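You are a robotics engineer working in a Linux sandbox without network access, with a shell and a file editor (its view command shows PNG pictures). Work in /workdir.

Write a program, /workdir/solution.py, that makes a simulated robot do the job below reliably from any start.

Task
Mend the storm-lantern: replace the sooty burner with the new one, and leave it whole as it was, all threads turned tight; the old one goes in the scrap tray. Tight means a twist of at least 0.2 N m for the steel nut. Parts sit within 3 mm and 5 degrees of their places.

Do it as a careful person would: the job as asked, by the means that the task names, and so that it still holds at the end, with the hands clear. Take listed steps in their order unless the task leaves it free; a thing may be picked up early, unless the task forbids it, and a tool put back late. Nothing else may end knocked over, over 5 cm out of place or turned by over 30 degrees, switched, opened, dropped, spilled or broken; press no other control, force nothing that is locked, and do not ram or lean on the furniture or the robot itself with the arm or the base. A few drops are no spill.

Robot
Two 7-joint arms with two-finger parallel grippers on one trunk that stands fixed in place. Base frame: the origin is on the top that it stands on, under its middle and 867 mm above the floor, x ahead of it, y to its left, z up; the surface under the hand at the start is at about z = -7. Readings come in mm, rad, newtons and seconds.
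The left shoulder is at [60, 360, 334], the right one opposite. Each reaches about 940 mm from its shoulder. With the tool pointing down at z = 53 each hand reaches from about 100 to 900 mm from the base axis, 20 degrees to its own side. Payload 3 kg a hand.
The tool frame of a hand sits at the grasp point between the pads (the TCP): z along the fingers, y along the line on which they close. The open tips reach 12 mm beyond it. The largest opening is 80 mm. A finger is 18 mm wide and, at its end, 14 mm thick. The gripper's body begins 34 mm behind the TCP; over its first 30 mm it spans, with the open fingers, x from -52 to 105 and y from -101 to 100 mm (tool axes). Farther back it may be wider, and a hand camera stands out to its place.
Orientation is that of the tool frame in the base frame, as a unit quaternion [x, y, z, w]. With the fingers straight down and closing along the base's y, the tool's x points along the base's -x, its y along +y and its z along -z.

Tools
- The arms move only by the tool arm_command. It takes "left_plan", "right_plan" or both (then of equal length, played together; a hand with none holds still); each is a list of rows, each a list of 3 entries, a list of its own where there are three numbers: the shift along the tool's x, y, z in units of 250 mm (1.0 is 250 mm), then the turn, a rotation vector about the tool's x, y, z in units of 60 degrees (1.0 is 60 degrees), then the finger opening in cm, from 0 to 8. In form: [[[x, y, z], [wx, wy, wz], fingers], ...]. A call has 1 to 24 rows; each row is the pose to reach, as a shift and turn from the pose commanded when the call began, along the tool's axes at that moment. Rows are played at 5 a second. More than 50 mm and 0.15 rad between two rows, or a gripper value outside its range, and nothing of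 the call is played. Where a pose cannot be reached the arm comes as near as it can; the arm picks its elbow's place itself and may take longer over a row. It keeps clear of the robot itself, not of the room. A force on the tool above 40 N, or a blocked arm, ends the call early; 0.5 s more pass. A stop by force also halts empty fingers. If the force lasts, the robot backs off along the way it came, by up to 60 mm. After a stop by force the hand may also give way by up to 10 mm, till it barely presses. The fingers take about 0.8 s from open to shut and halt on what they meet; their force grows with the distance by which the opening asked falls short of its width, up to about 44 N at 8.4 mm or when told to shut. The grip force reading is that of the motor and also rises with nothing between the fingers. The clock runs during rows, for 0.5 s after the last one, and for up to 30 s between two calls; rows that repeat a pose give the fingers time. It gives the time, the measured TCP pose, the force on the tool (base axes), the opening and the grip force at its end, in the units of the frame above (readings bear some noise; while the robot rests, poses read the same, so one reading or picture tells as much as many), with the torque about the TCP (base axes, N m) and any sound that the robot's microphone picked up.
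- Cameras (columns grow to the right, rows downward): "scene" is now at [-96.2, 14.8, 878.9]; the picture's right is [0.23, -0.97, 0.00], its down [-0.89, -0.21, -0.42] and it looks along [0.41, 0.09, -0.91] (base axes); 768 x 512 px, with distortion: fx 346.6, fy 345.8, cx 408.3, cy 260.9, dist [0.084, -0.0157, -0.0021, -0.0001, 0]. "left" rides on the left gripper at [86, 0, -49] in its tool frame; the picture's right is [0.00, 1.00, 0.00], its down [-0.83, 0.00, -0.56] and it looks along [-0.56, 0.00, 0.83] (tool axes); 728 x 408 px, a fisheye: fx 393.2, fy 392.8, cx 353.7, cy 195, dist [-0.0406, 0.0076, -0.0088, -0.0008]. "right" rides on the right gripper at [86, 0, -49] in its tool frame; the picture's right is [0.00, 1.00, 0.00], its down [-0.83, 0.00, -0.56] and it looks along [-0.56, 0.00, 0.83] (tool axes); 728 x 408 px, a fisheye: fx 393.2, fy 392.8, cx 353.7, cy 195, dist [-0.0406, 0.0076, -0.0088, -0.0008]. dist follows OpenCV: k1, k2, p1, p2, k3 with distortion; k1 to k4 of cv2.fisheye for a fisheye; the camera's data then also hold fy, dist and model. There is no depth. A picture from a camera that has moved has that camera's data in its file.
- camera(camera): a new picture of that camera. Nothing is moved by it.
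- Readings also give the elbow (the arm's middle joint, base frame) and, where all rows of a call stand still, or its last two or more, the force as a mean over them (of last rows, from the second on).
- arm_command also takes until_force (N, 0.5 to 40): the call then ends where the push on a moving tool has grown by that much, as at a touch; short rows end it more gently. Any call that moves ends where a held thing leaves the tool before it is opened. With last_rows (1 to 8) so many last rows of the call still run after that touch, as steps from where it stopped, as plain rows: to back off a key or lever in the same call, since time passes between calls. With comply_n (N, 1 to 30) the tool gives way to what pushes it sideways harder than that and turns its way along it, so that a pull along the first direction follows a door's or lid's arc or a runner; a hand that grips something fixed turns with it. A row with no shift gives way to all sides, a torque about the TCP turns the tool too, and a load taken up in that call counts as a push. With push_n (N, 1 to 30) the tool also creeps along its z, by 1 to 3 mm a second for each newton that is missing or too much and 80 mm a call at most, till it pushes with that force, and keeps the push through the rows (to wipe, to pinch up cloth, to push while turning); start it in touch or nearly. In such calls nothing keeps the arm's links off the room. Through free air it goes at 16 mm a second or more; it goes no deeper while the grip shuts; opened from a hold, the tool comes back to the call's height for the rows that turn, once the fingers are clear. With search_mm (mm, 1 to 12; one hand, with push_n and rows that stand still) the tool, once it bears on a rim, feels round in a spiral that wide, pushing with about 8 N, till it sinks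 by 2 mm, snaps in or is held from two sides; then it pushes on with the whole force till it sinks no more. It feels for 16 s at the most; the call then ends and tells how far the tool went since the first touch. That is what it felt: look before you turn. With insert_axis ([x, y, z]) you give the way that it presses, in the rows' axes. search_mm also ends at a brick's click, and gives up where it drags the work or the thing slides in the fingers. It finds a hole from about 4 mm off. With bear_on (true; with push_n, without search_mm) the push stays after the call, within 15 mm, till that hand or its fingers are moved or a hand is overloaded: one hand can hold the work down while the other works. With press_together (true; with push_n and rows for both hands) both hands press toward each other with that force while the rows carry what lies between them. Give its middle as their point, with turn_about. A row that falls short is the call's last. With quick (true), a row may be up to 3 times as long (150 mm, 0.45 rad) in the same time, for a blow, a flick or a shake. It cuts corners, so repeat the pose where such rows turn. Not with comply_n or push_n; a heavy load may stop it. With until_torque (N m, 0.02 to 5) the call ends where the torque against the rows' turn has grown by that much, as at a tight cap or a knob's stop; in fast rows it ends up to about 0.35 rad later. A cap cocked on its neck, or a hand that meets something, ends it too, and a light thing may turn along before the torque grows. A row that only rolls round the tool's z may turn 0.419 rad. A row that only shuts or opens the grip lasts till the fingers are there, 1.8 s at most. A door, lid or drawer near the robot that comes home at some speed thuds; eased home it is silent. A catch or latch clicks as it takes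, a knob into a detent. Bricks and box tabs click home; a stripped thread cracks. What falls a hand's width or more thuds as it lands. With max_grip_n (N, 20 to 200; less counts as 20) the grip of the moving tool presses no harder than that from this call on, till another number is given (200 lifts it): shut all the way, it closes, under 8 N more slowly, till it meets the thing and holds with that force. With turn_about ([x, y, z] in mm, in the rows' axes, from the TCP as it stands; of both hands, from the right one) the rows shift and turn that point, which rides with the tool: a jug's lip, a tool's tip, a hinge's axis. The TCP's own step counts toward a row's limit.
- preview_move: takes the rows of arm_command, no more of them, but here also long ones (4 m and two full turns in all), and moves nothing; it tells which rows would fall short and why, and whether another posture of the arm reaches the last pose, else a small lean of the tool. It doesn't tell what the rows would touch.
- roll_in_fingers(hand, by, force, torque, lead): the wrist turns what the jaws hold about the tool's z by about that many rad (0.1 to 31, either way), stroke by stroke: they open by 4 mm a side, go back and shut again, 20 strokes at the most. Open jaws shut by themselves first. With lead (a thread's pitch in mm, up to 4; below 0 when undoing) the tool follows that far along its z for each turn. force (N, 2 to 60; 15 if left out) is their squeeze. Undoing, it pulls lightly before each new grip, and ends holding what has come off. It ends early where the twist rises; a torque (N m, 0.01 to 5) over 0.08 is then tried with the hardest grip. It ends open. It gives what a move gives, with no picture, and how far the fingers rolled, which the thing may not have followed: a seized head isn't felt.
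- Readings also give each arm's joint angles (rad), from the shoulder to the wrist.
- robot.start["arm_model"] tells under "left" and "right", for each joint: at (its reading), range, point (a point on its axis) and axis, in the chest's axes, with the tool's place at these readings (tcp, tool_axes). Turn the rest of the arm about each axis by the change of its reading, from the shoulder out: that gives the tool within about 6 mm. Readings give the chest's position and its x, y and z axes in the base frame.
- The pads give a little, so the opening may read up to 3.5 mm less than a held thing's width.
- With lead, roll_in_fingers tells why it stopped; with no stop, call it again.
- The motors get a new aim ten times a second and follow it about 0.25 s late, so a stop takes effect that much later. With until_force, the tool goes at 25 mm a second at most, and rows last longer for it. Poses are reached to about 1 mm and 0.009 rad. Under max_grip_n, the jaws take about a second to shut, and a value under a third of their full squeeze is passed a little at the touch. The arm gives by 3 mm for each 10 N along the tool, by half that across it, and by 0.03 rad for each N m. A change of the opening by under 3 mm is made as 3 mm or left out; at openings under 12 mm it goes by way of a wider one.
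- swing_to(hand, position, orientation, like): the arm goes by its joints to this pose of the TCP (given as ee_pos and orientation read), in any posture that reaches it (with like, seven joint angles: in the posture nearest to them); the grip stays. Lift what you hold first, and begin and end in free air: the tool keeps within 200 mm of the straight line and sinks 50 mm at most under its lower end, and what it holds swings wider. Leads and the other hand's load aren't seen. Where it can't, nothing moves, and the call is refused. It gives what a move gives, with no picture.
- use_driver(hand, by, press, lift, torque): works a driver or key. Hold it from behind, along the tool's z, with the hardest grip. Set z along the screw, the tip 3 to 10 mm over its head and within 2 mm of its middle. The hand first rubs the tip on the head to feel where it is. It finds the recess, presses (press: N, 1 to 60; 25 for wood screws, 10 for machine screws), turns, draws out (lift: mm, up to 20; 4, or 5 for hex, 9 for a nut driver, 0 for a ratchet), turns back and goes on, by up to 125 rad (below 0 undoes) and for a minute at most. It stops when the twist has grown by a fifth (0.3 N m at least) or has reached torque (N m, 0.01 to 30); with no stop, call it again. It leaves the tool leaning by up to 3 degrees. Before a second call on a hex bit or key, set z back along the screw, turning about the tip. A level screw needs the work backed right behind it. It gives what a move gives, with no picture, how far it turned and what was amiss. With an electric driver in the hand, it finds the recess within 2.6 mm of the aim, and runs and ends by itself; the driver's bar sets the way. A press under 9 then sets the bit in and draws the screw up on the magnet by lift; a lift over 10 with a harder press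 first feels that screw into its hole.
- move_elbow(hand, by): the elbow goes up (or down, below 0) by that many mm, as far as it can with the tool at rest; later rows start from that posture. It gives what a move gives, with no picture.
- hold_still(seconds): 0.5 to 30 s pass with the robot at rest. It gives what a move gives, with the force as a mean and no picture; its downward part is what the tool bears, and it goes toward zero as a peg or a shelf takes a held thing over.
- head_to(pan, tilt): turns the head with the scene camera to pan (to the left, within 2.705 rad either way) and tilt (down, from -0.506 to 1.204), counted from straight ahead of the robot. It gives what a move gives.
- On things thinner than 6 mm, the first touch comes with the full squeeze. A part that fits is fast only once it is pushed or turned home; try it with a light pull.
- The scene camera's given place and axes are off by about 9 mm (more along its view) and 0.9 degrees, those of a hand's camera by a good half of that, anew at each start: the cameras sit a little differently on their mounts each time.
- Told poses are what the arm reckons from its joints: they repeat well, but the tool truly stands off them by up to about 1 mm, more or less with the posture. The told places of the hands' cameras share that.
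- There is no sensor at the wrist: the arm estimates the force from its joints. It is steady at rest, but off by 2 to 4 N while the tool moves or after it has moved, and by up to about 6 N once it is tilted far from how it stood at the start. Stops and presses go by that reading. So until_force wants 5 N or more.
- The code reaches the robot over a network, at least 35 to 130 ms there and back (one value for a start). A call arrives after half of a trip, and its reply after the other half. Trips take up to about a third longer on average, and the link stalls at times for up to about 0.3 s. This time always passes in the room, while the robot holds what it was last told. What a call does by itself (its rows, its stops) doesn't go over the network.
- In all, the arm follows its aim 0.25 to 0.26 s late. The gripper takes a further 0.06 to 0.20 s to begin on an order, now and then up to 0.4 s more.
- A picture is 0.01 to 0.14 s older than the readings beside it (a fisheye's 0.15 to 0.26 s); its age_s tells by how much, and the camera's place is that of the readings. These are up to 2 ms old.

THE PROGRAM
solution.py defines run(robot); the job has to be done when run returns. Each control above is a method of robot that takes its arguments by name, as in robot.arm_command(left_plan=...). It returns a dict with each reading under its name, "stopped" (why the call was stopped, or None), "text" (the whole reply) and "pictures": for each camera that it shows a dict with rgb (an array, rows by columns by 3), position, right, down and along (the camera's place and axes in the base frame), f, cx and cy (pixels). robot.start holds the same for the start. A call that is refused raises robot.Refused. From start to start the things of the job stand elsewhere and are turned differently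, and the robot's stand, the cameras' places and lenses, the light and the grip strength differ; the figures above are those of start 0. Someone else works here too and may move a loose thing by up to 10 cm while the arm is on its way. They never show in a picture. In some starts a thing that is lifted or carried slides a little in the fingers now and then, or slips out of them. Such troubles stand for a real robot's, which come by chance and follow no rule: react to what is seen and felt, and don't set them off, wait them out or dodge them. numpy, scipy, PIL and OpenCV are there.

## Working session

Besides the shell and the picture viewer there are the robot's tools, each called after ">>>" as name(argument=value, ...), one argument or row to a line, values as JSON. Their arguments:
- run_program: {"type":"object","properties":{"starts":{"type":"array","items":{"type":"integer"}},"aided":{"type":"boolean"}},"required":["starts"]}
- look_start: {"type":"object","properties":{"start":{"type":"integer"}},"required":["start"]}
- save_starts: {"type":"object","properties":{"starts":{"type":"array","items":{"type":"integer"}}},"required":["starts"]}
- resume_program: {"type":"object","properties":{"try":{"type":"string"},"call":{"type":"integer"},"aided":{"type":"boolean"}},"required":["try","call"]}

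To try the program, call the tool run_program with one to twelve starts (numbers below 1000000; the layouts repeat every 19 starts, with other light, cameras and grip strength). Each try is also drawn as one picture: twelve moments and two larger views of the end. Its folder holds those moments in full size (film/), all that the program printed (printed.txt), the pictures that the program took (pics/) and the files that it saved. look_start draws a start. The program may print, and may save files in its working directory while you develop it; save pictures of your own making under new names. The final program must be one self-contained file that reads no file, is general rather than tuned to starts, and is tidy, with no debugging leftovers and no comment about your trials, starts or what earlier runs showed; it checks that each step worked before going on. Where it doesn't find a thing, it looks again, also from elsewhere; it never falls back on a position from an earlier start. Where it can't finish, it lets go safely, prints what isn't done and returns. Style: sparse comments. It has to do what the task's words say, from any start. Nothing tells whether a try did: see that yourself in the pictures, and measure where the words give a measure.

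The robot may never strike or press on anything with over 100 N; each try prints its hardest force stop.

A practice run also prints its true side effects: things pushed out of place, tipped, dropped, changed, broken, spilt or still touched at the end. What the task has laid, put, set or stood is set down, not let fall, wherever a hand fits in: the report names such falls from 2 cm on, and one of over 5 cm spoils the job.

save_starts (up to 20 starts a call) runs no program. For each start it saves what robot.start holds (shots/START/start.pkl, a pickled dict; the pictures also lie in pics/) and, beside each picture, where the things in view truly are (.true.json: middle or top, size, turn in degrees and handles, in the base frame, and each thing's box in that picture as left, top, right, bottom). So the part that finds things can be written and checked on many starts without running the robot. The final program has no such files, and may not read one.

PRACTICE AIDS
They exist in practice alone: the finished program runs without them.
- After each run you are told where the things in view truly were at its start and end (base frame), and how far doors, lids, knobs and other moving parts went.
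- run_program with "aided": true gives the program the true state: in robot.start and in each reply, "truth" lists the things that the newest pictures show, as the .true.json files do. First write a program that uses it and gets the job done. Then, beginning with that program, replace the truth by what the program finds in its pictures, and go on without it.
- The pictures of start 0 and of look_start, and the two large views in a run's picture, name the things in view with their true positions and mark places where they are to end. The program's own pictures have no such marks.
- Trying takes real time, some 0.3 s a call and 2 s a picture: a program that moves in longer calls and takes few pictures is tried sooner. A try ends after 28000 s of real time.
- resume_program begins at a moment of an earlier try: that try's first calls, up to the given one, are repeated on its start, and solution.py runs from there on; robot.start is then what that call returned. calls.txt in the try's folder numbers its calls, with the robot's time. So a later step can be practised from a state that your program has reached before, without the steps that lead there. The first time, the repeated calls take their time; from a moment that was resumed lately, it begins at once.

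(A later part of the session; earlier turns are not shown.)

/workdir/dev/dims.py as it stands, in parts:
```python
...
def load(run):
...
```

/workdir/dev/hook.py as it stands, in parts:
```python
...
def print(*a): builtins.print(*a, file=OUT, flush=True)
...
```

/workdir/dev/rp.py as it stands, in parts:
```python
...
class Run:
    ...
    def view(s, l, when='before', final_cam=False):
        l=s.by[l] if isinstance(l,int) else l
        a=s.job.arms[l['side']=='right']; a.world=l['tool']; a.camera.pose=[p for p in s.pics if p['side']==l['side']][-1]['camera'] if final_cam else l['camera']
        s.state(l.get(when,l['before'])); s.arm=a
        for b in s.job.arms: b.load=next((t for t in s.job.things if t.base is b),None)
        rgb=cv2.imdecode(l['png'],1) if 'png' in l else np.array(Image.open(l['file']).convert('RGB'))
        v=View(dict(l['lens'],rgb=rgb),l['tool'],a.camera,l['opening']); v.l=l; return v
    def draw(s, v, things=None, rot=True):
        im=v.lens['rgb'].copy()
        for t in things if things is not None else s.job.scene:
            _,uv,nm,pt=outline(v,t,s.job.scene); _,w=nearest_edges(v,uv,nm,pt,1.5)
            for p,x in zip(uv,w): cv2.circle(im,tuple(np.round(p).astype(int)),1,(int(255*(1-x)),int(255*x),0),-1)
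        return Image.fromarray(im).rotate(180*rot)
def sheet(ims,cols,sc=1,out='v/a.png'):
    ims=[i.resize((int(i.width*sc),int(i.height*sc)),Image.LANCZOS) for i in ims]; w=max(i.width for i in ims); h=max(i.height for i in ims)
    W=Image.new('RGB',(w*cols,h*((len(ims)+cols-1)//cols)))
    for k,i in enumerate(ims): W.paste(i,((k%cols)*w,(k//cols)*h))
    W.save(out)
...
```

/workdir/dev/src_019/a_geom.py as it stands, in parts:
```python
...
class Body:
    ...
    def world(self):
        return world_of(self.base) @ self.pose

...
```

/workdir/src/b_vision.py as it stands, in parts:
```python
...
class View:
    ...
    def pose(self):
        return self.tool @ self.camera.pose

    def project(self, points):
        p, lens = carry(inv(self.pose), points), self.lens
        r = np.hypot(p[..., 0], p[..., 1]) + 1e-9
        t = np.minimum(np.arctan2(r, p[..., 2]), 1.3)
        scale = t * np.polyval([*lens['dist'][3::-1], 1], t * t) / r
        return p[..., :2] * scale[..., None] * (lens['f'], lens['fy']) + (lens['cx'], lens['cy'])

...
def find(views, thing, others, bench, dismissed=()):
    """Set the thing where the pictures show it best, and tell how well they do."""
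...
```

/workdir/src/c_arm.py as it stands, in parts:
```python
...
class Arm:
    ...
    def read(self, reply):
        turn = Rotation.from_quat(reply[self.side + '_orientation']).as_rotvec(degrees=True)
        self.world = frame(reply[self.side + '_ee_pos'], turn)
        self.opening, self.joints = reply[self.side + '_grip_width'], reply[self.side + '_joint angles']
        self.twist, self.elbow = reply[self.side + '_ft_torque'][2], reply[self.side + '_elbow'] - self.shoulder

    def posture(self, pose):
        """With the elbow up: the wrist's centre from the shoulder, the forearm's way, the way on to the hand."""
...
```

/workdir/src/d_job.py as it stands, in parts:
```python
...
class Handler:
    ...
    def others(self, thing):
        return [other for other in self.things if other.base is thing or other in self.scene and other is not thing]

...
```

```bash
cd /workdir && cat > dev/t21.py <<'EOF'
exec(open('dev/rp.py').read())
np.set_printoptions(precision=2, suppress=True, linewidth=200)
import os
class R: start=pickle.load(open('shots/1/start.pkl','rb'))
print([j['range'] for j in R.start['arm_model']['left']['joints']] if 'joints' in R.start['arm_model']['left'] else str(R.start['arm_model']['left'])[:600])
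arms={s:Arm(R,s) for s in('left','right')}
for d in sorted(glob.glob('runs/02[0-9]_start*')+glob.glob('runs/019_start*')):
    L=[l for l in pickle.load(open(d+'/log.pkl','rb')) if l['kind']=='call']
    prev={}
    mx=max(L,key=lambda l:l['rep'][l['side']+'_joint angles'][3]); a=arms[mx['side']]; a.read(mx['rep']); c=a.posture(a.world)[0]
    print(d[5:],'max q4 %.2f'%a.joints[3],'span %.0f h %.0f z %.0f'%(norm(c),norm(c[:2]),c[2]),'q2 %.2f q3 %.2f q6 %.2f'%(a.joints[1],a.joints[2],a.joints[5]),end=' | ')
    for l in L:
        a=arms[l['side']]; a.read(l['rep']); p=prev.get(l['side'])
        if p is not None and p[0]==l['n']-1 and abs(a.joints[2]-p[1][2])>.6 and norm(a.world[:3,3]-p[2])<150: print('JUMP #%d'%l['n'],'q2 %.2f q4 %.2f'%(p[1][1],p[1][3]),end=' ')
        prev[l['side']]=l['n'],a.joints,a.world[:3,3]
    print()
EOF
python3 dev/t21.py
```

```text
{'at': [0.35273, -0.04014, 0.06981, 1.8113, 0.00314, 1.37008, 0.42394], 'range': [[-2.86234, 2.86234], [-1.72788, 1.72788], [-2.86234, 2.86234], [0.10472, 3.03687], [-2.86234, 2.86234], [-0.57596, 3.12414], [-3.64774, 2.07694]], 'point': [[60.0, 360.0, 0.0], [60.0, 360.0, 0.0], [48.1, 364.4, 315.8], [123.3, 330.6, 319.1], [481.5, 169.5, 323.5], [481.5, 169.5, 323.5], [561.8, 133.5, 216.5]], 'axis': [[0.0, 0.0, -1.0], [0.3454, 0.9384, 0.0], [0.0377, -0.0139, -0.9992], [0.4101, 0.9121, 0.0028], [-0.894, 0.4013, 0.1991], [0.4095, 0.9123, -0.0002], [-0.0002, 0.0003, 1.0]], 'slides': [False, False,
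019_start38 max q4 3.02 span 216 h 216 z -17 q2 -0.20 q3 -0.47 q6 0.31 | JUMP #134 q2 0.31 q4 2.06 JUMP #144 q2 0.31 q4 2.07 JUMP #154 q2 0.32 q4 2.06 JUMP #157 q2 0.49 q4 2.02 JUMP #164 q2 0.33 q4 2.06 JUMP #167 q2 0.56 q4 2.01 JUMP #174 q2 0.34 q4 2.06 JUMP #177 q2 0.65 q4 2.00 JUMP #183 q2 0.35 q4 2.06 JUMP #186 q2 0.71 q4 1.99 JUMP #193 q2 0.36 q4 2.06 JUMP #196 q2 0.77 q4 1.99 JUMP #203 q2 0.37 q4 2.06 JUMP #206 q2 0.80 q4 1.98 JUMP #213 q2 0.38 q4 2.05 JUMP #524 q2 0.33 q4 2.04 JUMP #552 q2 0.30 q4 2.05 JUMP #560 q2 0.31 q4 2.05 JUMP #570 q2 0.31 q4 2.05 JUMP #573 q2 0.42 q4 2.01 JUMP #579 q2 0.33 q4 2.05 JUMP #582 q2 0.49 q4 2.00 JUMP #589 q2 0.34 q4 2.05 
019_start39 max q4 2.79 span 291 h 290 z -30 q2 0.04 q3 -0.29 q6 0.29 | JUMP #95 q2 -0.21 q4 2.74 JUMP #98 q2 -0.35 q4 2.70 JUMP #105 q2 -0.23 q4 2.74 JUMP #108 q2 -0.34 q4 2.71 JUMP #115 q2 -0.24 q4 2.74 JUMP #118 q2 -0.33 q4 2.71 JUMP #125 q2 -0.26 q4 2.74 JUMP #128 q2 -0.32 q4 2.71 JUMP #135 q2 -0.28 q4 2.73 JUMP #138 q2 -0.32 q4 2.71 JUMP #145 q2 -0.34 q4 2.73 JUMP #148 q2 -0.32 q4 2.71 JUMP #155 q2 -0.25 q4 2.74 JUMP #158 q2 -0.35 q4 2.71 JUMP #165 q2 -0.26 q4 2.74 JUMP #449 q2 -0.23 q4 2.74 JUMP #452 q2 -0.38 q4 2.70 JUMP #460 q2 -0.24 q4 2.74 JUMP #463 q2 -0.35 q4 2.71 JUMP #470 q2 -0.25 q4 2.74 JUMP #473 q2 -0.34 q4 2.71 JUMP #479 q2 -0.26 q4 2.74 JUMP #482 q2 -0.33 q4 2.72 JUMP #489 q2 -0.28 q4 2.74 JUMP #492 q2 -0.32 q4 2.72 JUMP #499 q2 -0.32 q4 2.73 JUMP #502 q2 -0.32 q4 2.72 JUMP #512 q2 -0.24 q4 2.75 
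019_start40 max q4 2.78 span 296 h 290 z -58 q2 0.15 q3 0.06 q6 0.21 | JUMP #124 q2 0.17 q4 2.29 JUMP #127 q2 0.32 q4 2.26 JUMP #134 q2 0.19 q4 2.29 JUMP #137 q2 0.70 q4 2.22 JUMP #142 q2 0.21 q4 2.29 JUMP #145 q2 0.77 q4 2.21 JUMP #183 q2 0.30 q4 2.08 JUMP #192 q2 0.30 q4 2.08 JUMP #195 q2 0.32 q4 2.05 JUMP #201 q2 0.30 q4 2.08 JUMP #204 q2 0.39 q4 2.05 JUMP #211 q2 0.30 q4 2.08 JUMP #214 q2 0.49 q4 2.03 JUMP #221 q2 0.31 q4 2.08 JUMP #224 q2 0.61 q4 2.02 JUMP #231 q2 0.32 q4 2.08 JUMP #234 q2 0.62 q4 2.02 JUMP #239 q2 0.32 q4 2.08 JUMP #242 q2 0.61 q4 2.02 JUMP #249 q2 0.32 q4 2.08 JUMP #459 q2 0.17 q4 2.29 JUMP #462 q2 0.43 q4 2.25 JUMP #467 q2 0.19 q4 2.29 JUMP #470 q2 0.78 q4 2.21 JUMP #475 q2 0.23 q4 2.29 JUMP #478 q2 0.92 q4 2.19 JUMP #486 q2 0.17 q4 2.29 JUMP #535 q2 0.29 q4 2.09 JUMP #544 q2 0.28 q4 2.09 JUMP #554 q2 0.29 q4 2.09 JUMP #557 q2 0.41 q4 2.05 JUMP #564 q2 0.30 q4 2.09 JUMP #567 q2 0.52 q4 2.04 JUMP #574 q2 0.31 q4 2.09 JUMP #577 q2 0.64 q4 2.03 JUMP #584 q2 0.32 q4 2.09 JUMP #587 q2 0.74 q4 2.02 JUMP #594 q2 0.34 q4 2.09 
019_start41 max q4 3.00 span 224 h 216 z 58 q2 -0.52 q3 -0.33 q6 0.66 | JUMP #122 q2 -0.52 q4 3.00 JUMP #125 q2 -0.76 q4 2.94 JUMP #132 q2 -0.54 q4 3.00 JUMP #135 q2 -0.72 q4 2.94 JUMP #142 q2 -0.56 q4 2.99 JUMP #145 q2 -0.69 q4 2.95 JUMP #152 q2 -0.59 q4 2.98 JUMP #155 q2 -0.68 q4 2.95 JUMP #162 q2 -0.62 q4 2.97 JUMP #165 q2 -0.66 q4 2.96 JUMP #172 q2 -0.67 q4 2.96 JUMP #175 q2 -0.65 q4 2.96 JUMP #182 q2 -0.72 q4 2.95 JUMP #185 q2 -0.64 q4 2.96 JUMP #190 q2 -0.79 q4 2.94 JUMP #213 q2 -0.28 q4 2.81 JUMP #216 q2 -0.47 q4 2.77 JUMP #222 q2 -0.29 q4 2.81 JUMP #225 q2 -0.44 q4 2.77 JUMP #231 q2 -0.30 q4 2.81 JUMP #234 q2 -0.41 q4 2.77 JUMP #241 q2 -0.32 q4 2.81 JUMP #244 q2 -0.40 q4 2.78 JUMP #251 q2 -0.34 q4 2.80 JUMP #254 q2 -0.39 q4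 2.78 JUMP #261 q2 -0.38 q4 2.79 JUMP #264 q2 -0.38 q4 2.78 JUMP #269 q2 -0.44 q4 2.78 JUMP #272 q2 -0.38 q4 2.77 JUMP #278 q2 -0.33 q4 2.80 JUMP #480 q2 0.25 q4 2.15 JUMP #510 q2 0.25 q4 2.15 JUMP #520 q2 0.26 q4 2.14 JUMP #528 q2 0.27 q4 2.15 JUMP #531 q2 0.45 q4 2.10 JUMP #536 q2 0.29 q4 2.14 JUMP #539 q2 0.57 q4 2.09 JUMP #544 q2 0.30 q4 2.14 JUMP #593 q2 -0.33 q4 2.80 JUMP #596 q2 -0.40 q4 2.77 JUMP #604 q2 -0.36 q4 2.80 JUMP #607 q2 -0.38 q4 2.78 JUMP #614 q2 -0.39 q4 2.79 JUMP #617 q2 -0.38 q4 2.78 JUMP #624 q2 -0.43 q4 2.78 JUMP #627 q2 -0.38 q4 2.78 JUMP #635 q2 -0.32 q4 2.81 JUMP #638 q2 -0.39 q4 2.78 JUMP #644 q2 -0.34 q4 2.80 JUMP #647 q2 -0.38 q4 2.78 JUMP #654 q2 -0.37 q4 2.79 JUMP #657 q2 -0.38 q4 2.79 
019_start42 max q4 3.04 span 205 h 194 z 67 q2 -0.72 q3 0.62 q6 0.81 | JUMP #117 q2 0.40 q4 1.92 JUMP #120 q2 0.65 q4 1.86 JUMP #126 q2 0.41 q4 1.92 JUMP #129 q2 0.70 q4 1.86 JUMP #136 q2 0.41 q4 1.92 JUMP #139 q2 0.76 q4 1.85 JUMP #146 q2 0.42 q4 1.92 JUMP #149 q2 0.81 q4 1.84 JUMP #154 q2 0.42 q4 1.92 JUMP #157 q2 0.83 q4 1.84 JUMP #164 q2 0.43 q4 1.91 JUMP #167 q2 0.87 q4 1.83 JUMP #174 q2 0.43 q4 1.92 JUMP #177 q2 0.90 q4 1.83 JUMP #184 q2 0.44 q4 1.91 JUMP #224 q2 0.17 q4 2.29 JUMP #234 q2 0.18 q4 2.29 JUMP #237 q2 0.60 q4 2.22 JUMP #243 q2 0.20 q4 2.28 JUMP #246 q2 0.85 q4 2.19 JUMP #276 q2 0.15 q4 2.29 JUMP #284 q2 0.17 q4 2.28 JUMP #521 q2 0.39 q4 1.92 JUMP #524 q2 0.39 q4 1.89 JUMP #532 q2 0.39 q4 1.92 JUMP #535 q2 0.43 q4 1.89 JUMP #542 q2 0.39 q4 1.92 JUMP #545 q2 0.44 q4 1.89 JUMP #552 q2 0.39 q4 1.92 JUMP #555 q2 0.45 q4 1.89 JUMP #560 q2 0.39 q4 1.92 JUMP #563 q2 0.45 q4 1.89 JUMP #570 q2 0.39 q4 1.92 JUMP #573 q2 0.43 q4 1.89 JUMP #578 q2 0.39 q4 1.92 JUMP #661 q2 -0.78 q4 3.00 JUMP #706 q2 0.16 q4 2.29 JUMP #716 q2 0.18 q4 2.29 JUMP #719 q2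 0.71 q4 2.21 JUMP #726 q2 0.21 q4 2.28 JUMP #729 q2 0.73 q4 2.21 JUMP #736 q2 0.21 q4 2.29 
019_start43 max q4 2.99 span 229 h 228 z -17 q2 -0.15 q3 0.20 q6 0.30 | JUMP #221 q2 -0.22 q4 2.76 JUMP #224 q2 -0.33 q4 2.73 JUMP #231 q2 -0.24 q4 2.76 JUMP #234 q2 -0.33 q4 2.73 JUMP #244 q2 -0.32 q4 2.73 JUMP #251 q2 -0.27 q4 2.76 JUMP #254 q2 -0.32 q4 2.74 JUMP #259 q2 -0.30 q4 2.75 JUMP #262 q2 -0.33 q4 2.73 JUMP #267 q2 -0.35 q4 2.75 JUMP #270 q2 -0.33 q4 2.73 JUMP #281 q2 -0.34 q4 2.73 JUMP #288 q2 -0.28 q4 2.76 JUMP #291 q2 -0.34 q4 2.73 JUMP #298 q2 -0.30 q4 2.76 JUMP #524 q2 -0.36 q4 2.84 JUMP #527 q2 -0.46 q4 2.81 JUMP #535 q2 -0.38 q4 2.84 JUMP #538 q2 -0.44 q4 2.81 JUMP #545 q2 -0.41 q4 2.83 JUMP #548 q2 -0.43 q4 2.81 JUMP #555 q2 -0.44 q4 2.83 JUMP #558 q2 -0.42 q4 2.82 JUMP #565 q2 -0.50 q4 2.81 JUMP #568 q2 -0.42 q4 2.82 JUMP #578 q2 -0.36 q4 2.84 JUMP #581 q2 -0.44 q4 2.82 JUMP #588 q2 -0.38 q4 2.84 JUMP #634 q2 -0.23 q4 2.63 JUMP #645 q2 -0.23 q4 2.63 JUMP #651 q2 -0.23 q4 2.65 JUMP #654 q2 -0.23 q4 2.63 JUMP #663 q2 -0.22 q4 2.63 JUMP #671 q2 -0.22 q4 2.63 JUMP #679 q2 -0.23 q4 2.64 
019_start44 max q4 3.03 span 214 h 207 z -57 q2 0.00 q3 -0.86 q6 0.11 | JUMP #183 q2 0.20 q4 2.23 JUMP #193 q2 0.21 q4 2.23 JUMP #196 q2 0.25 q4 2.20 JUMP #203 q2 0.22 q4 2.23 JUMP #206 q2 0.48 q4 2.17 JUMP #213 q2 0.23 q4 2.22 JUMP #216 q2 0.70 q4 2.15 JUMP #222 q2 0.25 q4 2.22 JUMP #225 q2 0.78 q4 2.14 JUMP #232 q2 0.26 q4 2.22 JUMP #235 q2 0.77 q4 2.14 JUMP #242 q2 0.26 q4 2.22 JUMP #245 q2 0.76 q4 2.14 JUMP #252 q2 0.26 q4 2.22 JUMP #465 q2 -0.14 q4 2.53 JUMP #496 q2 -0.14 q4 2.52 JUMP #573 q2 0.20 q4 2.23 JUMP #581 q2 0.21 q4 2.23 JUMP #584 q2 0.43 q4 2.19 JUMP #589 q2 0.23 q4 2.23 JUMP #592 q2 0.68 q4 2.15 JUMP #597 q2 0.25 q4 2.23 JUMP #600 q2 0.83 q4 2.14 JUMP #607 q2 0.27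 q4 2.22 JUMP #610 q2 0.92 q4 2.13 JUMP #617 q2 0.28 q4 2.22 
019_start45 max q4 2.85 span 273 h 269 z 48 q2 -0.28 q3 0.09 q6 0.57 | JUMP #197 q2 0.41 q4 1.93 JUMP #200 q2 0.39 q4 1.90 JUMP #205 q2 0.40 q4 1.93 JUMP #208 q2 0.42 q4 1.90 JUMP #213 q2 0.40 q4 1.93 JUMP #216 q2 0.46 q4 1.89 JUMP #221 q2 0.40 q4 1.92 JUMP #224 q2 0.50 q4 1.89 JUMP #231 q2 0.41 q4 1.92 JUMP #234 q2 0.55 q4 1.88 JUMP #239 q2 0.41 q4 1.92 JUMP #242 q2 0.60 q4 1.87 JUMP #249 q2 0.42 q4 1.92 JUMP #252 q2 0.65 q4 1.86 JUMP #257 q2 0.42 q4 1.92 JUMP #260 q2 0.69 q4 1.85 JUMP #266 q2 0.43 q4 1.92 JUMP #492 q2 0.16 q4 2.33 JUMP #502 q2 0.18 q4 2.34 JUMP #586 q2 0.44 q4 1.93 JUMP #589 q2 0.34 q4 1.92 JUMP #597 q2 0.41 q4 1.94 JUMP #607 q2 0.40 q4 1.94 JUMP #610 q2 0.38 q4 1.92 JUMP #617 q2 0.39 q4 1.94 JUMP #627 q2 0.39 q4 1.94 JUMP #630 q2 0.44 q4 1.91 JUMP #636 q2 0.39 q4 1.94 JUMP #639 q2 0.49 q4 1.89 JUMP #646 q2 0.40 q4 1.94 JUMP #649 q2 0.54 q4 1.89 JUMP #656 q2 0.41 q4 1.94 JUMP #659 q2 0.60 q4 1.89 
019_start46 max q4 3.01 span 219 h 219 z 1 q2 -0.26 q3 -0.21 q6 0.39 | JUMP #114 q2 -0.38 q4 2.88 JUMP #117 q2 -0.51 q4 2.84 JUMP #124 q2 -0.41 q4 2.88 JUMP #127 q2 -0.50 q4 2.85 JUMP #132 q2 -0.43 q4 2.87 JUMP #135 q2 -0.48 q4 2.85 JUMP #142 q2 -0.47 q4 2.86 JUMP #145 q2 -0.48 q4 2.85 JUMP #152 q2 -0.52 q4 2.85 JUMP #155 q2 -0.47 q4 2.85 JUMP #161 q2 -0.41 q4 2.88 JUMP #164 q2 -0.52 q4 2.84 JUMP #171 q2 -0.42 q4 2.87 JUMP #174 q2 -0.50 q4 2.84 JUMP #181 q2 -0.45 q4 2.87 JUMP #234 q2 -0.19 q4 2.58 JUMP #253 q2 -0.18 q4 2.58 JUMP #479 q2 -0.51 q4 2.86 JUMP #482 q2 -0.48 q4 2.85 JUMP #490 q2 -0.54 q4 2.85 JUMP #493 q2 -0.47 q4 2.85 JUMP #500 q2 -0.58 q4 2.85 JUMP #503 q2 -0.47 q4 2.85 JUMP #513 q2 -0.41 q4 2.88 JUMP #516 q2 -0.50 q4 2.85 JUMP #523 q2 -0.43 q4 2.87 JUMP #526 q2 -0.48 q4 2.85 JUMP #531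 q2 -0.46 q4 2.87 JUMP #534 q2 -0.47 q4 2.85 JUMP #541 q2 -0.50 q4 2.86 JUMP #544 q2 -0.47 q4 2.86 JUMP #601 q2 -0.20 q4 2.59 JUMP #640 q2 -0.19 q4 2.59 
019_start47 max q4 2.87 span 266 h 184 z 192 q2 -0.95 q3 0.21 q6 1.21 | JUMP #204 q2 0.26 q4 2.13 JUMP #213 q2 0.25 q4 2.14 JUMP #223 q2 0.26 q4 2.13 JUMP #233 q2 0.27 q4 2.13 JUMP #236 q2 0.39 q4 2.09 JUMP #241 q2 0.28 q4 2.13 JUMP #244 q2 0.52 q4 2.08 JUMP #249 q2 0.29 q4 2.13 JUMP #252 q2 0.63 q4 2.06 JUMP #258 q2 0.30 q4 2.13 
019_start48 max q4 2.88 span 265 h 260 z 52 q2 -0.32 q3 -0.07 q6 0.59 | JUMP #216 q2 0.24 q4 2.17 JUMP #224 q2 0.25 q4 2.17 JUMP #233 q2 0.26 q4 2.16 JUMP #236 q2 0.42 q4 2.12 JUMP #242 q2 0.27 q4 2.16 JUMP #245 q2 0.56 q4 2.10 JUMP #252 q2 0.29 q4 2.16 JUMP #255 q2 0.66 q4 2.09 JUMP #262 q2 0.30 q4 2.15 JUMP #265 q2 0.72 q4 2.09 JUMP #272 q2 0.31 q4 2.15 JUMP #275 q2 0.72 q4 2.08 JUMP #280 q2 0.31 q4 2.15 JUMP #572 q2 0.23 q4 2.17 JUMP #590 q2 0.24 q4 2.16 JUMP #600 q2 0.25 q4 2.16 JUMP #603 q2 0.42 q4 2.13 JUMP #610 q2 0.26 q4 2.17 JUMP #613 q2 0.59 q4 2.11 JUMP #619 q2 0.27 q4 2.16 JUMP #622 q2 0.75 q4 2.09 JUMP #629 q2 0.29 q4 2.16 JUMP #632 q2 0.84 q4 2.08 JUMP #676 q2 0.46 q4 2.11 
019_start49 max q4 2.99 span 225 h 224 z -15 q2 -0.19 q3 -0.58 q6 0.66 | JUMP #96 q2 -0.64 q4 2.48 JUMP #186 q2 0.12 q4 2.36 JUMP #205 q2 0.11 q4 2.36 JUMP #252 q2 -0.26 q4 2.62 JUMP #272 q2 -0.23 q4 2.62 JUMP #282 q2 -0.23 q4 2.62 JUMP #292 q2 -0.23 q4 2.63 JUMP #299 q2 -0.22 q4 2.64 JUMP #302 q2 -0.24 q4 2.62 JUMP #313 q2 -0.23 q4 2.62 JUMP #630 q2 -0.24 q4 2.62 JUMP #639 q2 -0.23 q4 2.63 JUMP #649 q2 -0.23 q4 2.63 JUMP #659 q2 -0.23 q4 2.63 JUMP #666 q2 -0.22 q4 2.65 JUMP #669 q2 -0.24 q4 2.63 JUMP #678 q2 -0.23 q4 2.63 
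020_start50 max q4 3.02 span 219 h 211 z 60 q2 -0.53 q3 0.07 q6 0.65 | JUMP #124 q2 -0.38 q4 2.90 JUMP #127 q2 -0.75 q4 2.82 JUMP #134 q2 -0.38 q4 2.90 JUMP #137 q2 -0.68 q4 2.83 JUMP #144 q2 -0.39 q4 2.90 JUMP #147 q2 -0.64 q4 2.83 JUMP #152 q2 -0.40 q4 2.89 JUMP #155 q2 -0.59 q4 2.84 JUMP #162 q2 -0.41 q4 2.89 JUMP #165 q2 -0.56 q4 2.85 JUMP #172 q2 -0.43 q4 2.89 JUMP #175 q2 -0.54 q4 2.85 JUMP #181 q2 -0.45 q4 2.88 JUMP #184 q2 -0.53 q4 2.85 JUMP #189 q2 -0.48 q4 2.88 JUMP #210 q2 -0.53 q4 3.02 JUMP #213 q2 -0.81 q4 2.94 JUMP #218 q2 -0.53 q4 3.01 JUMP #221 q2 -0.78 q4 2.95 JUMP #226 q2 -0.55 q4 3.01 JUMP #229 q2 -0.75 q4 2.96 JUMP #234 q2 -0.55 q4 3.01 JUMP #237 q2 -0.72 q4 2.96 JUMP #244 q2 -0.57 q4 3.01 JUMP #247 q2 -0.71 q4 2.96 JUMP #253 q2 -0.58 q4 3.00 JUMP #256 q2 -0.70 q4 2.97 JUMP #263 q2 -0.61 q4 3.00 JUMP #266 q2 -0.69 q4 2.97 JUMP #273 q2 -0.63 q4 2.99 JUMP #276 q2 -0.68 q4 2.97 JUMP #282 q2 -0.65 q4 2.99 JUMP #285 q2 -0.67 q4 2.97 JUMP #292 q2 -0.68 q4 2.98 
020_start51 max q4 2.89 span 261 h 256 z 52 q2 -0.34 q3 0.06 q6 0.59 | JUMP #167 q2 -0.15 q4 2.55 JUMP #198 q2 -0.15 q4 2.55 JUMP #243 q2 -0.33 q4 2.88 JUMP #246 q2 -0.66 q4 2.81 JUMP #251 q2 -0.33 q4 2.88 JUMP #254 q2 -0.60 q4 2.82 JUMP #261 q2 -0.34 q4 2.88 JUMP #264 q2 -0.56 q4 2.83 JUMP #271 q2 -0.34 q4 2.88 JUMP #274 q2 -0.52 q4 2.83 JUMP #281 q2 -0.36 q4 2.87 JUMP #284 q2 -0.49 q4 2.83 JUMP #291 q2 -0.38 q4 2.87 JUMP #294 q2 -0.48 q4 2.84 JUMP #299 q2 -0.41 q4 2.86 JUMP #302 q2 -0.47 q4 2.85 JUMP #309 q2 -0.44 q4 2.86 JUMP #539 q2 -0.16 q4 2.57 JUMP #649 q2 -0.36 q4 2.88 JUMP #652 q2 -0.55 q4 2.83 JUMP #660 q2 -0.37 q4 2.88 JUMP #663 q2 -0.52 q4 2.84 JUMP #670 q2 -0.38 q4 2.88 JUMP #673 q2 -0.49 q4 2.85 JUMP #680 q2 -0.40 q4 2.88 JUMP #683 q2 -0.47 q4 2.85 JUMP #688 q2 -0.43 q4 2.87 JUMP #691 q2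 -0.46 q4 2.85 JUMP #698 q2 -0.46 q4 2.86 JUMP #701 q2 -0.45 q4 2.85 JUMP #707 q2 -0.50 q4 2.85 JUMP #710 q2 -0.44 q4 2.86 
020_start52 max q4 2.85 span 274 h 244 z 124 q2 -0.57 q3 0.09 q6 0.86 | JUMP #113 q2 -0.20 q4 2.60 JUMP #118 q2 -0.19 q4 2.62 JUMP #121 q2 -0.22 q4 2.60 JUMP #150 q2 -0.21 q4 2.59 JUMP #214 q2 0.18 q4 2.26 JUMP #222 q2 0.20 q4 2.26 JUMP #230 q2 0.23 q4 2.25 
020_start53 max q4 3.00 span 222 h 215 z 55 q2 -0.50 q3 -0.22 q6 0.63 | JUMP #219 q2 0.33 q4 2.05 JUMP #228 q2 0.33 q4 2.05 JUMP #231 q2 0.42 q4 2.01 JUMP #237 q2 0.34 q4 2.05 JUMP #240 q2 0.50 q4 2.00 JUMP #245 q2 0.35 q4 2.04 JUMP #248 q2 0.58 q4 1.99 JUMP #255 q2 0.36 q4 2.04 JUMP #258 q2 0.64 q4 1.98 JUMP #265 q2 0.36 q4 2.04 JUMP #268 q2 0.70 q4 1.97 JUMP #273 q2 0.37 q4 2.04 JUMP #276 q2 0.74 q4 1.97 JUMP #283 q2 0.39 q4 2.03 JUMP #286 q2 0.80 q4 1.96 JUMP #293 q2 0.39 q4 2.03 JUMP #327 q2 -0.50 q4 3.00 JUMP #330 q2 -0.78 q4 2.93 JUMP #337 q2 -0.51 q4 3.00 JUMP #340 q2 -0.74 q4 2.94 JUMP #347 q2 -0.53 q4 3.00 JUMP #350 q2 -0.72 q4 2.94 JUMP #357 q2 -0.55 q4 2.99 JUMP #360 q2 -0.69 q4 2.95 JUMP #365 q2 -0.57 q4 2.98 JUMP #368 q2 -0.67 q4 2.95 JUMP #375 q2 -0.60 q4 2.97 JUMP #378 q2 -0.65 q4 2.96 JUMP #385 q2 -0.65 q4 2.96 JUMP #388 q2 -0.64 q4 2.96 JUMP #395 q2 -0.70 q4 2.96 
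020_start54 max q4 3.03 span 212 h 205 z 55 q2 -0.55 q3 0.27 q6 0.66 | JUMP #823 q2 0.39 q4 1.97 JUMP #831 q2 0.70 q4 1.45 JUMP #834 q2 0.78 q4 1.41 JUMP #841 q2 0.69 q4 1.45 JUMP #844 q2 0.80 q4 1.40 JUMP #851 q2 0.69 q4 1.45 JUMP #854 q2 0.81 q4 1.40 JUMP #861 q2 0.69 q4 1.45 JUMP #864 q2 0.83 q4 1.39 JUMP #871 q2 0.69 q4 1.44 JUMP #874 q2 0.85 q4 1.38 JUMP #881 q2 0.69 q4 1.45 JUMP #884 q2 0.86 q4 1.39 JUMP #891 q2 0.69 q4 1.45 JUMP #894 q2 0.86 q4 1.39 JUMP #901 q2 0.69 q4 1.45 JUMP #1191 q2 -0.67 q4 2.96 JUMP #1273 q2 -0.52 q4 3.02 JUMP #1275 q2 -0.74 q4 2.95 JUMP #1384 q2 0.83 q4 1.21 JUMP #1387 q2 0.85 q4 1.17 JUMP #1394 q2 0.82 q4 1.22 JUMP #1397 q2 0.86 q4 1.17 JUMP #1402 q2 0.82 q4 1.23 JUMP #1405 q2 0.87 q4 1.18 JUMP #1411 q2 0.81 q4 1.23 JUMP #1414 q2 0.88 q4 1.18 JUMP #1419 q2 0.81 q4 1.23 JUMP #1422 q2 0.88 q4 1.18 JUMP #1778 q2 0.90 q4 1.08 JUMP #1781 q2 0.95 q4 1.03 JUMP #1786 q2 0.90 q4 1.08 JUMP #1789 q2 0.97 q4 1.02 JUMP #1794 q2 0.90 q4 1.08 JUMP #1797 q2 0.97 q4 1.03 JUMP #1802 q2 0.90 q4 1.08 JUMP #1805 q2 0.97 q4 1.02 JUMP #1812 q2 0.90 q4 1.08 JUMP #1815 q2 0.98 q4 1.02 JUMP #1822 q2 0.90 q4 1.07 JUMP #1825 q2 0.98 q4 1.01 JUMP #1833 q2 0.90 q4 1.07 JUMP #1836 q2 0.99 q4 1.00 JUMP #1841 q2 0.90 q4 1.07 JUMP #1844 q2 1.00 q4 1.00 JUMP #1852 q2 0.90 q4 1.07 JUMP #1876 q2 0.84 q4 1.20 JUMP #1879 q2 0.90 q4 1.14 JUMP #1886 q2 0.84 q4 1.19 JUMP #1889 q2 0.91 q4 1.13 JUMP #1894 q2 0.84 q4 1.18 JUMP #1897 q2 0.92 q4 1.13 JUMP #1904 q2 0.84 q4 1.19 JUMP #1907 q2 0.93 q4 1.12 JUMP #1914 q2 0.84 q4 1.19 JUMP #1917 q2 0.94 q4 1.12 JUMP #1924 q2 0.84 q4 1.19 JUMP #1927 q2 0.94 q4 1.12 JUMP #1932 q2 0.83 q4 1.19 JUMP #1935 q2 0.95 q4 1.12 JUMP #1941 q2 0.83 q4 1.19 JUMP #1944 q2 0.96 q4 1.12 JUMP #1950 q2 0.84 q4 1.18 
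020_start55 max q4 2.99 span 227 h 223 z -43 q2 -0.04 q3 -0.15 q6 0.19 | JUMP #121 q2 -0.37 q4 2.88 JUMP #124 q2 -0.52 q4 2.83 JUMP #131 q2 -0.38 q4 2.87 JUMP #134 q2 -0.50 q4 2.83 JUMP #141 q2 -0.39 q4 2.87 JUMP #144 q2 -0.49 q4 2.83 JUMP #150 q2 -0.41 q4 2.87 JUMP #153 q2 -0.49 q4 2.84 JUMP #160 q2 -0.42 q4 2.86 JUMP #163 q2 -0.47 q4 2.83 JUMP #170 q2 -0.45 q4 2.85 JUMP #173 q2 -0.47 q4 2.84 JUMP #180 q2 -0.48 q4 2.85 JUMP #183 q2 -0.47 q4 2.83 JUMP #190 q2 -0.52 q4 2.84 JUMP #193 q2 -0.47 q4 2.84 JUMP #199 q2 -0.57 q4 2.83 JUMP #473 q2 -0.37 q4 2.86 JUMP #476 q2 -0.58 q4 2.81 JUMP #484 q2 -0.37 q4 2.87 JUMP #487 q2 -0.56 q4 2.82 JUMP #495 q2 -0.38 q4 2.86 JUMP #498 q2 -0.52 q4 2.82 JUMP #504 q2 -0.39 q4 2.86 JUMP #507 q2 -0.50 q4 2.83 JUMP #513 q2 -0.40 q4 2.86 JUMP #516 q2 -0.48 q4 2.83 JUMP #521 q2 -0.41 q4 2.85 JUMP #524 q2 -0.47 q4 2.84 JUMP #530 q2 -0.43 q4 2.85 JUMP #533 q2 -0.46 q4 2.83 JUMP #540 q2 -0.45 q4 2.85 JUMP #543 q2 -0.46 q4 2.84 JUMP #588 q2 -0.27 q4 2.77 JUMP #591 q2 -0.47 q4 2.72 JUMP #599 q2 -0.27 q4 2.77 JUMP #602 q2 -0.43 q4 2.73 JUMP #609 q2 -0.27 q4 2.77 JUMP #612 q2 -0.39 q4 2.73 JUMP #617 q2 -0.27 q4 2.77 JUMP #620 q2 -0.37 q4 2.74 JUMP #626 q2 -0.29 q4 2.77 JUMP #629 q2 -0.36 q4 2.74 JUMP #636 q2 -0.31 q4 2.77 JUMP #639 q2 -0.35 q4 2.75 JUMP #645 q2 -0.35 q4 2.76 JUMP #648 q2 -0.34 q4 2.75 
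020_start56 max q4 2.99 span 227 h 226 z -18 q2 -0.15 q3 -0.21 q6 0.30 | JUMP #119 q2 0.23 q4 2.19 JUMP #129 q2 0.23 q4 2.19 JUMP #139 q2 0.23 q4 2.19 JUMP #149 q2 0.24 q4 2.19 JUMP #152 q2 0.41 q4 2.15 JUMP #159 q2 0.25 q4 2.19 JUMP #162 q2 0.60 q4 2.12 JUMP #169 q2 0.26 q4 2.19 JUMP #172 q2 0.75 q4 2.11 JUMP #179 q2 0.28 q4 2.18 JUMP #182 q2 0.85 q4 2.09 JUMP #189 q2 0.29 q4 2.18 JUMP #237 q2 -0.14 q4 2.51 JUMP #615 q2 0.22 q4 2.19 JUMP #625 q2 0.23 q4 2.19 JUMP #628 q2 0.34 q4 2.15 JUMP #633 q2 0.24 q4 2.19 JUMP #636 q2 0.55 q4 2.13 JUMP #642 q2 0.26 q4 2.18 JUMP #645 q2 0.72 q4 2.10 JUMP #652 q2 0.28 q4 2.18 JUMP #655 q2 0.72 q4 2.10 JUMP #661 q2 0.28 q4 2.18 
020_start60 max q4 3.01 span 221 h 220 z -10 q2 -0.21 q3 -0.39 q6 0.34 | JUMP #122 q2 -0.54 q4 3.00 JUMP #125 q2 -0.75 q4 2.94 JUMP #132 q2 -0.56 q4 2.99 JUMP #135 q2 -0.72 q4 2.94 JUMP #141 q2 -0.58 q4 2.98 JUMP #144 q2 -0.70 q4 2.94 JUMP #151 q2 -0.60 q4 2.98 JUMP #154 q2 -0.68 q4 2.95 JUMP #159 q2 -0.64 q4 2.97 JUMP #162 q2 -0.67 q4 2.96 JUMP #169 q2 -0.69 q4 2.96 JUMP #172 q2 -0.66 q4 2.96 JUMP #178 q2 -0.74 q4 2.95 JUMP #181 q2 -0.65 q4 2.96 JUMP #188 q2 -0.81 q4 2.94 JUMP #209 q2 -0.29 q4 2.82 JUMP #212 q2 -0.58 q4 2.75 JUMP #219 q2 -0.29 q4 2.81 JUMP #222 q2 -0.52 q4 2.76 JUMP #229 q2 -0.30 q4 2.81 JUMP #232 q2 -0.47 q4 2.77 JUMP #239 q2 -0.31 q4 2.81 JUMP #242 q2 -0.45 q4 2.77 JUMP #249 q2 -0.32 q4 2.81 JUMP #252 q2 -0.42 q4 2.77 JUMP #257 q2 -0.34 q4 2.80 JUMP #260 q2 -0.41 q4 2.77 JUMP #267 q2 -0.36 q4 2.79 JUMP #270 q2 -0.40 q4 2.77 JUMP #277 q2 -0.40 q4 2.78 JUMP #472 q2 -0.55 q4 3.00 JUMP #475 q2 -0.85 q4 2.93 JUMP #483 q2 -0.56 q4 3.00 JUMP #486 q2 -0.81 q4 2.94 JUMP #492 q2 -0.57 q4 3.00 JUMP #495 q2 -0.76 q4 2.94 JUMP #500 q2 -0.59 q4 2.99 JUMP #503 q2 -0.73 q4 2.95 JUMP #508 q2 -0.61 q4 2.99 JUMP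 #511 q2 -0.70 q4 2.96 JUMP #516 q2 -0.63 q4 2.98 JUMP #519 q2 -0.68 q4 2.96 JUMP #526 q2 -0.66 q4 2.98 JUMP #529 q2 -0.66 q4 2.97 JUMP #578 q2 -0.30 q4 2.81 JUMP #581 q2 -0.48 q4 2.76 JUMP #587 q2 -0.31 q4 2.80 JUMP #590 q2 -0.44 q4 2.77 JUMP #597 q2 -0.32 q4 2.81 JUMP #600 q2 -0.42 q4 2.77 JUMP #607 q2 -0.34 q4 2.80 JUMP #610 q2 -0.41 q4 2.78 JUMP #615 q2 -0.37 q4 2.79 JUMP #618 q2 -0.39 q4 2.78 JUMP #624 q2 -0.41 q4 2.79 JUMP #627 q2 -0.39 q4 2.78 JUMP #632 q2 -0.45 q4 2.78 JUMP #635 q2 -0.38 q4 2.78 
020_start61 max q4 2.96 span 238 h 228 z 68 q2 -0.50 q3 -0.23 q6 1.53 | JUMP #129 q2 0.40 q4 1.92 JUMP #132 q2 0.65 q4 1.87 JUMP #138 q2 0.41 q4 1.92 JUMP #141 q2 0.71 q4 1.86 JUMP #148 q2 0.41 q4 1.92 JUMP #151 q2 0.76 q4 1.85 JUMP #158 q2 0.42 q4 1.92 JUMP #161 q2 0.81 q4 1.84 JUMP #168 q2 0.43 q4 1.91 JUMP #171 q2 0.85 q4 1.83 JUMP #178 q2 0.43 q4 1.91 JUMP #181 q2 0.87 q4 1.83 JUMP #188 q2 0.44 q4 1.91 JUMP #191 q2 0.89 q4 1.84 JUMP #196 q2 0.44 q4 1.91 JUMP #228 q2 0.17 q4 2.29 JUMP #231 q2 0.28 q4 2.26 JUMP #238 q2 0.18 q4 2.29 JUMP #241 q2 0.66 q4 2.21 JUMP #247 q2 0.21 q4 2.29 JUMP #250 q2 0.86 q4 2.19 JUMP #269 q2 0.16 q4 2.29 JUMP #272 q2 0.34 q4 2.25 JUMP #279 q2 0.18 q4 2.29 JUMP #282 q2 0.74 q4 2.21 JUMP #288 q2 0.21 q4 2.29 JUMP #480 q2 0.43 q4 1.92 JUMP #483 q2 0.34 q4 1.91 JUMP #490 q2 0.41 q4 1.93 JUMP #493 q2 0.36 q4 1.90 JUMP #500 q2 0.40 q4 1.92 JUMP #503 q2 0.39 q4 1.90 JUMP #510 q2 0.39 q4 1.92 JUMP #513 q2 0.43 q4 1.90 JUMP #520 q2 0.39 q4 1.93 JUMP #523 q2 0.46 q4 1.89 JUMP #528 q2 0.39 q4 1.92 JUMP #531 q2 0.45 q4 1.89 JUMP #538 q2 0.39 q4 1.92 JUMP #636 q2 0.17 q4 2.29 
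020_start65 max q4 2.96 span 238 h 233 z -51 q2 0.02 q3 -0.33 q6 0.17 | JUMP #95 q2 0.31 q4 2.90 JUMP #121 q2 -0.35 q4 2.89 JUMP #124 q2 -0.56 q4 2.83 JUMP #131 q2 -0.36 q4 2.88 JUMP #134 q2 -0.53 q4 2.84 JUMP #141 q2 -0.37 q4 2.88 JUMP #144 q2 -0.51 q4 2.85 JUMP #151 q2 -0.39 q4 2.88 JUMP #154 q2 -0.49 q4 2.85 JUMP #159 q2 -0.41 q4 2.88 JUMP #162 q2 -0.48 q4 2.85 JUMP #169 q2 -0.46 q4 2.87 JUMP #172 q2 -0.47 q4 2.85 JUMP #177 q2 -0.50 q4 2.86 JUMP #180 q2 -0.47 q4 2.85 JUMP #187 q2 -0.56 q4 2.85 JUMP #232 q2 -0.17 q4 2.58 JUMP #242 q2 -0.18 q4 2.58 JUMP #505 q2 -0.37 q4 2.88 JUMP #508 q2 -0.56 q4 2.84 JUMP #516 q2 -0.38 q4 2.88 JUMP #519 q2 -0.52 q4 2.85 JUMP #526 q2 -0.39 q4 2.88 JUMP #529 q2 -0.50 q4 2.85 JUMP #534 q2 -0.41 q4 2.88 JUMP #537 q2 -0.48 q4 2.85 JUMP #544 q2 -0.44 q4 2.87 JUMP #547 q2 -0.47 q4 2.85 JUMP #554 q2 -0.47 q4 2.86 JUMP #557 q2 -0.45 q4 2.86 JUMP #564 q2 -0.51 q4 2.85 JUMP #567 q2 -0.45 q4 2.86 JUMP #607 q2 -0.18 q4 2.70 JUMP #610 q2 -0.36 q4 2.66 JUMP #621 q2 -0.30 q4 2.67 JUMP #631 q2 -0.27 q4 2.67 JUMP #641 q2 -0.26 q4 2.67 JUMP #651 q2 -0.25 q4 2.68 JUMP #659 q2 -0.26 q4 2.68 JUMP #664 q2 -0.26 q4 2.69 
020_start66 max q4 2.87 span 267 h 234 z 129 q2 -0.63 q3 0.13 q6 0.90 | JUMP #209 q2 0.27 q4 2.12 JUMP #219 q2 0.27 q4 2.13 JUMP #228 q2 0.28 q4 2.12 JUMP #231 q2 0.41 q4 2.08 JUMP #238 q2 0.29 q4 2.12 JUMP #241 q2 0.52 q4 2.07 JUMP #248 q2 0.30 q4 2.12 JUMP #251 q2 0.64 q4 2.05 JUMP #256 q2 0.31 q4 2.12 JUMP #259 q2 0.72 q4 2.04 JUMP #266 q2 0.33 q4 2.11 JUMP #269 q2 0.70 q4 2.05 JUMP #274 q2 0.32 q4 2.11 
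020_start68 max q4 2.83 span 281 h 281 z -14 q2 -0.03 q3 -0.14 q6 0.35 | JUMP #170 q2 0.13 q4 2.37 JUMP #210 q2 0.13 q4 2.36 JUMP #246 q2 -0.22 q4 2.63 JUMP #255 q2 -0.21 q4 2.63 JUMP #265 q2 -0.22 q4 2.63 JUMP #278 q2 -0.23 q4 2.63 JUMP #288 q2 -0.22 q4 2.63 JUMP #298 q2 -0.23 q4 2.63 JUMP #303 q2 -0.22 q4 2.65 JUMP #603 q2 -0.24 q4 2.63 JUMP #614 q2 -0.23 q4 2.63 JUMP #624 q2 -0.22 q4 2.63 JUMP #634 q2 -0.23 q4 2.64 JUMP #641 q2 -0.22 q4 2.65 JUMP #644 q2 -0.23 q4 2.64 
```

```bash
cd /workdir && cat > dev/t22.py <<'EOF'
exec(open('dev/rp.py').read())
ims=[]
def crop(r,v,t,half=60,sc=3):
    c=v.project(t.bulk); W,H=v.rgb.shape[1::-1]; c=np.array([W-1,H-1])-c
    b=(int(c[0]-half),int(c[1]-half),int(c[0]+half),int(c[1]+half))
    return [x.crop(b).resize((2*half*sc,)*2,Image.LANCZOS) for x in (Image.fromarray(v.lens['rgb']).rotate(180),r.draw(v,[t]))]
if __name__=='__main__':
  for name,ns in (('020_start52',(347,379)),('020_start66',(351,378))):
    r=Run(name)
    for n in ns:
        v=r.view(n); t=r.job.sooty; s=find([v],t,r.job.others(t),r.job.bench); ims+=crop(r,v,t)
        print([x for x in v.l['truth'] if x['name']=='sooty burner'][0], v.pose[:3,3])
  sheet(ims,4)
EOF
python3 dev/t22.py | cut -c1-300
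```

```text
{'name': 'sooty burner', 'centre': [235.0, -79.0, 74.0], 'size': [34.0, 34.0, 46.0], 'yaw': -127.0, 'tilt': 67, 'foot_top_z': [45.0, 103.0]} [256.9   4.3 368.1]
{'name': 'sooty burner', 'centre': [235.0, -79.0, 74.0], 'size': [34.0, 34.0, 46.0], 'yaw': -127.0, 'tilt': 67, 'foot_top_z': [45.0, 103.0]} [291.9  -7.7 263.6]
{'name': 'sooty burner', 'centre': [223.0, -133.0, 67.0], 'size': [34.0, 34.0, 46.0], 'yaw': -73.0, 'tilt': 76, 'foot_top_z': [44.0, 90.0]} [262.5 -62.5 422.9]
{'name': 'sooty burner', 'centre': [223.0, -133.0, 67.0], 'size': [34.0, 34.0, 46.0], 'yaw': -73.0, 'tilt': 76, 'foot_top_z': [44.0, 90.0]} [166.6 -65.9 254.8]
```

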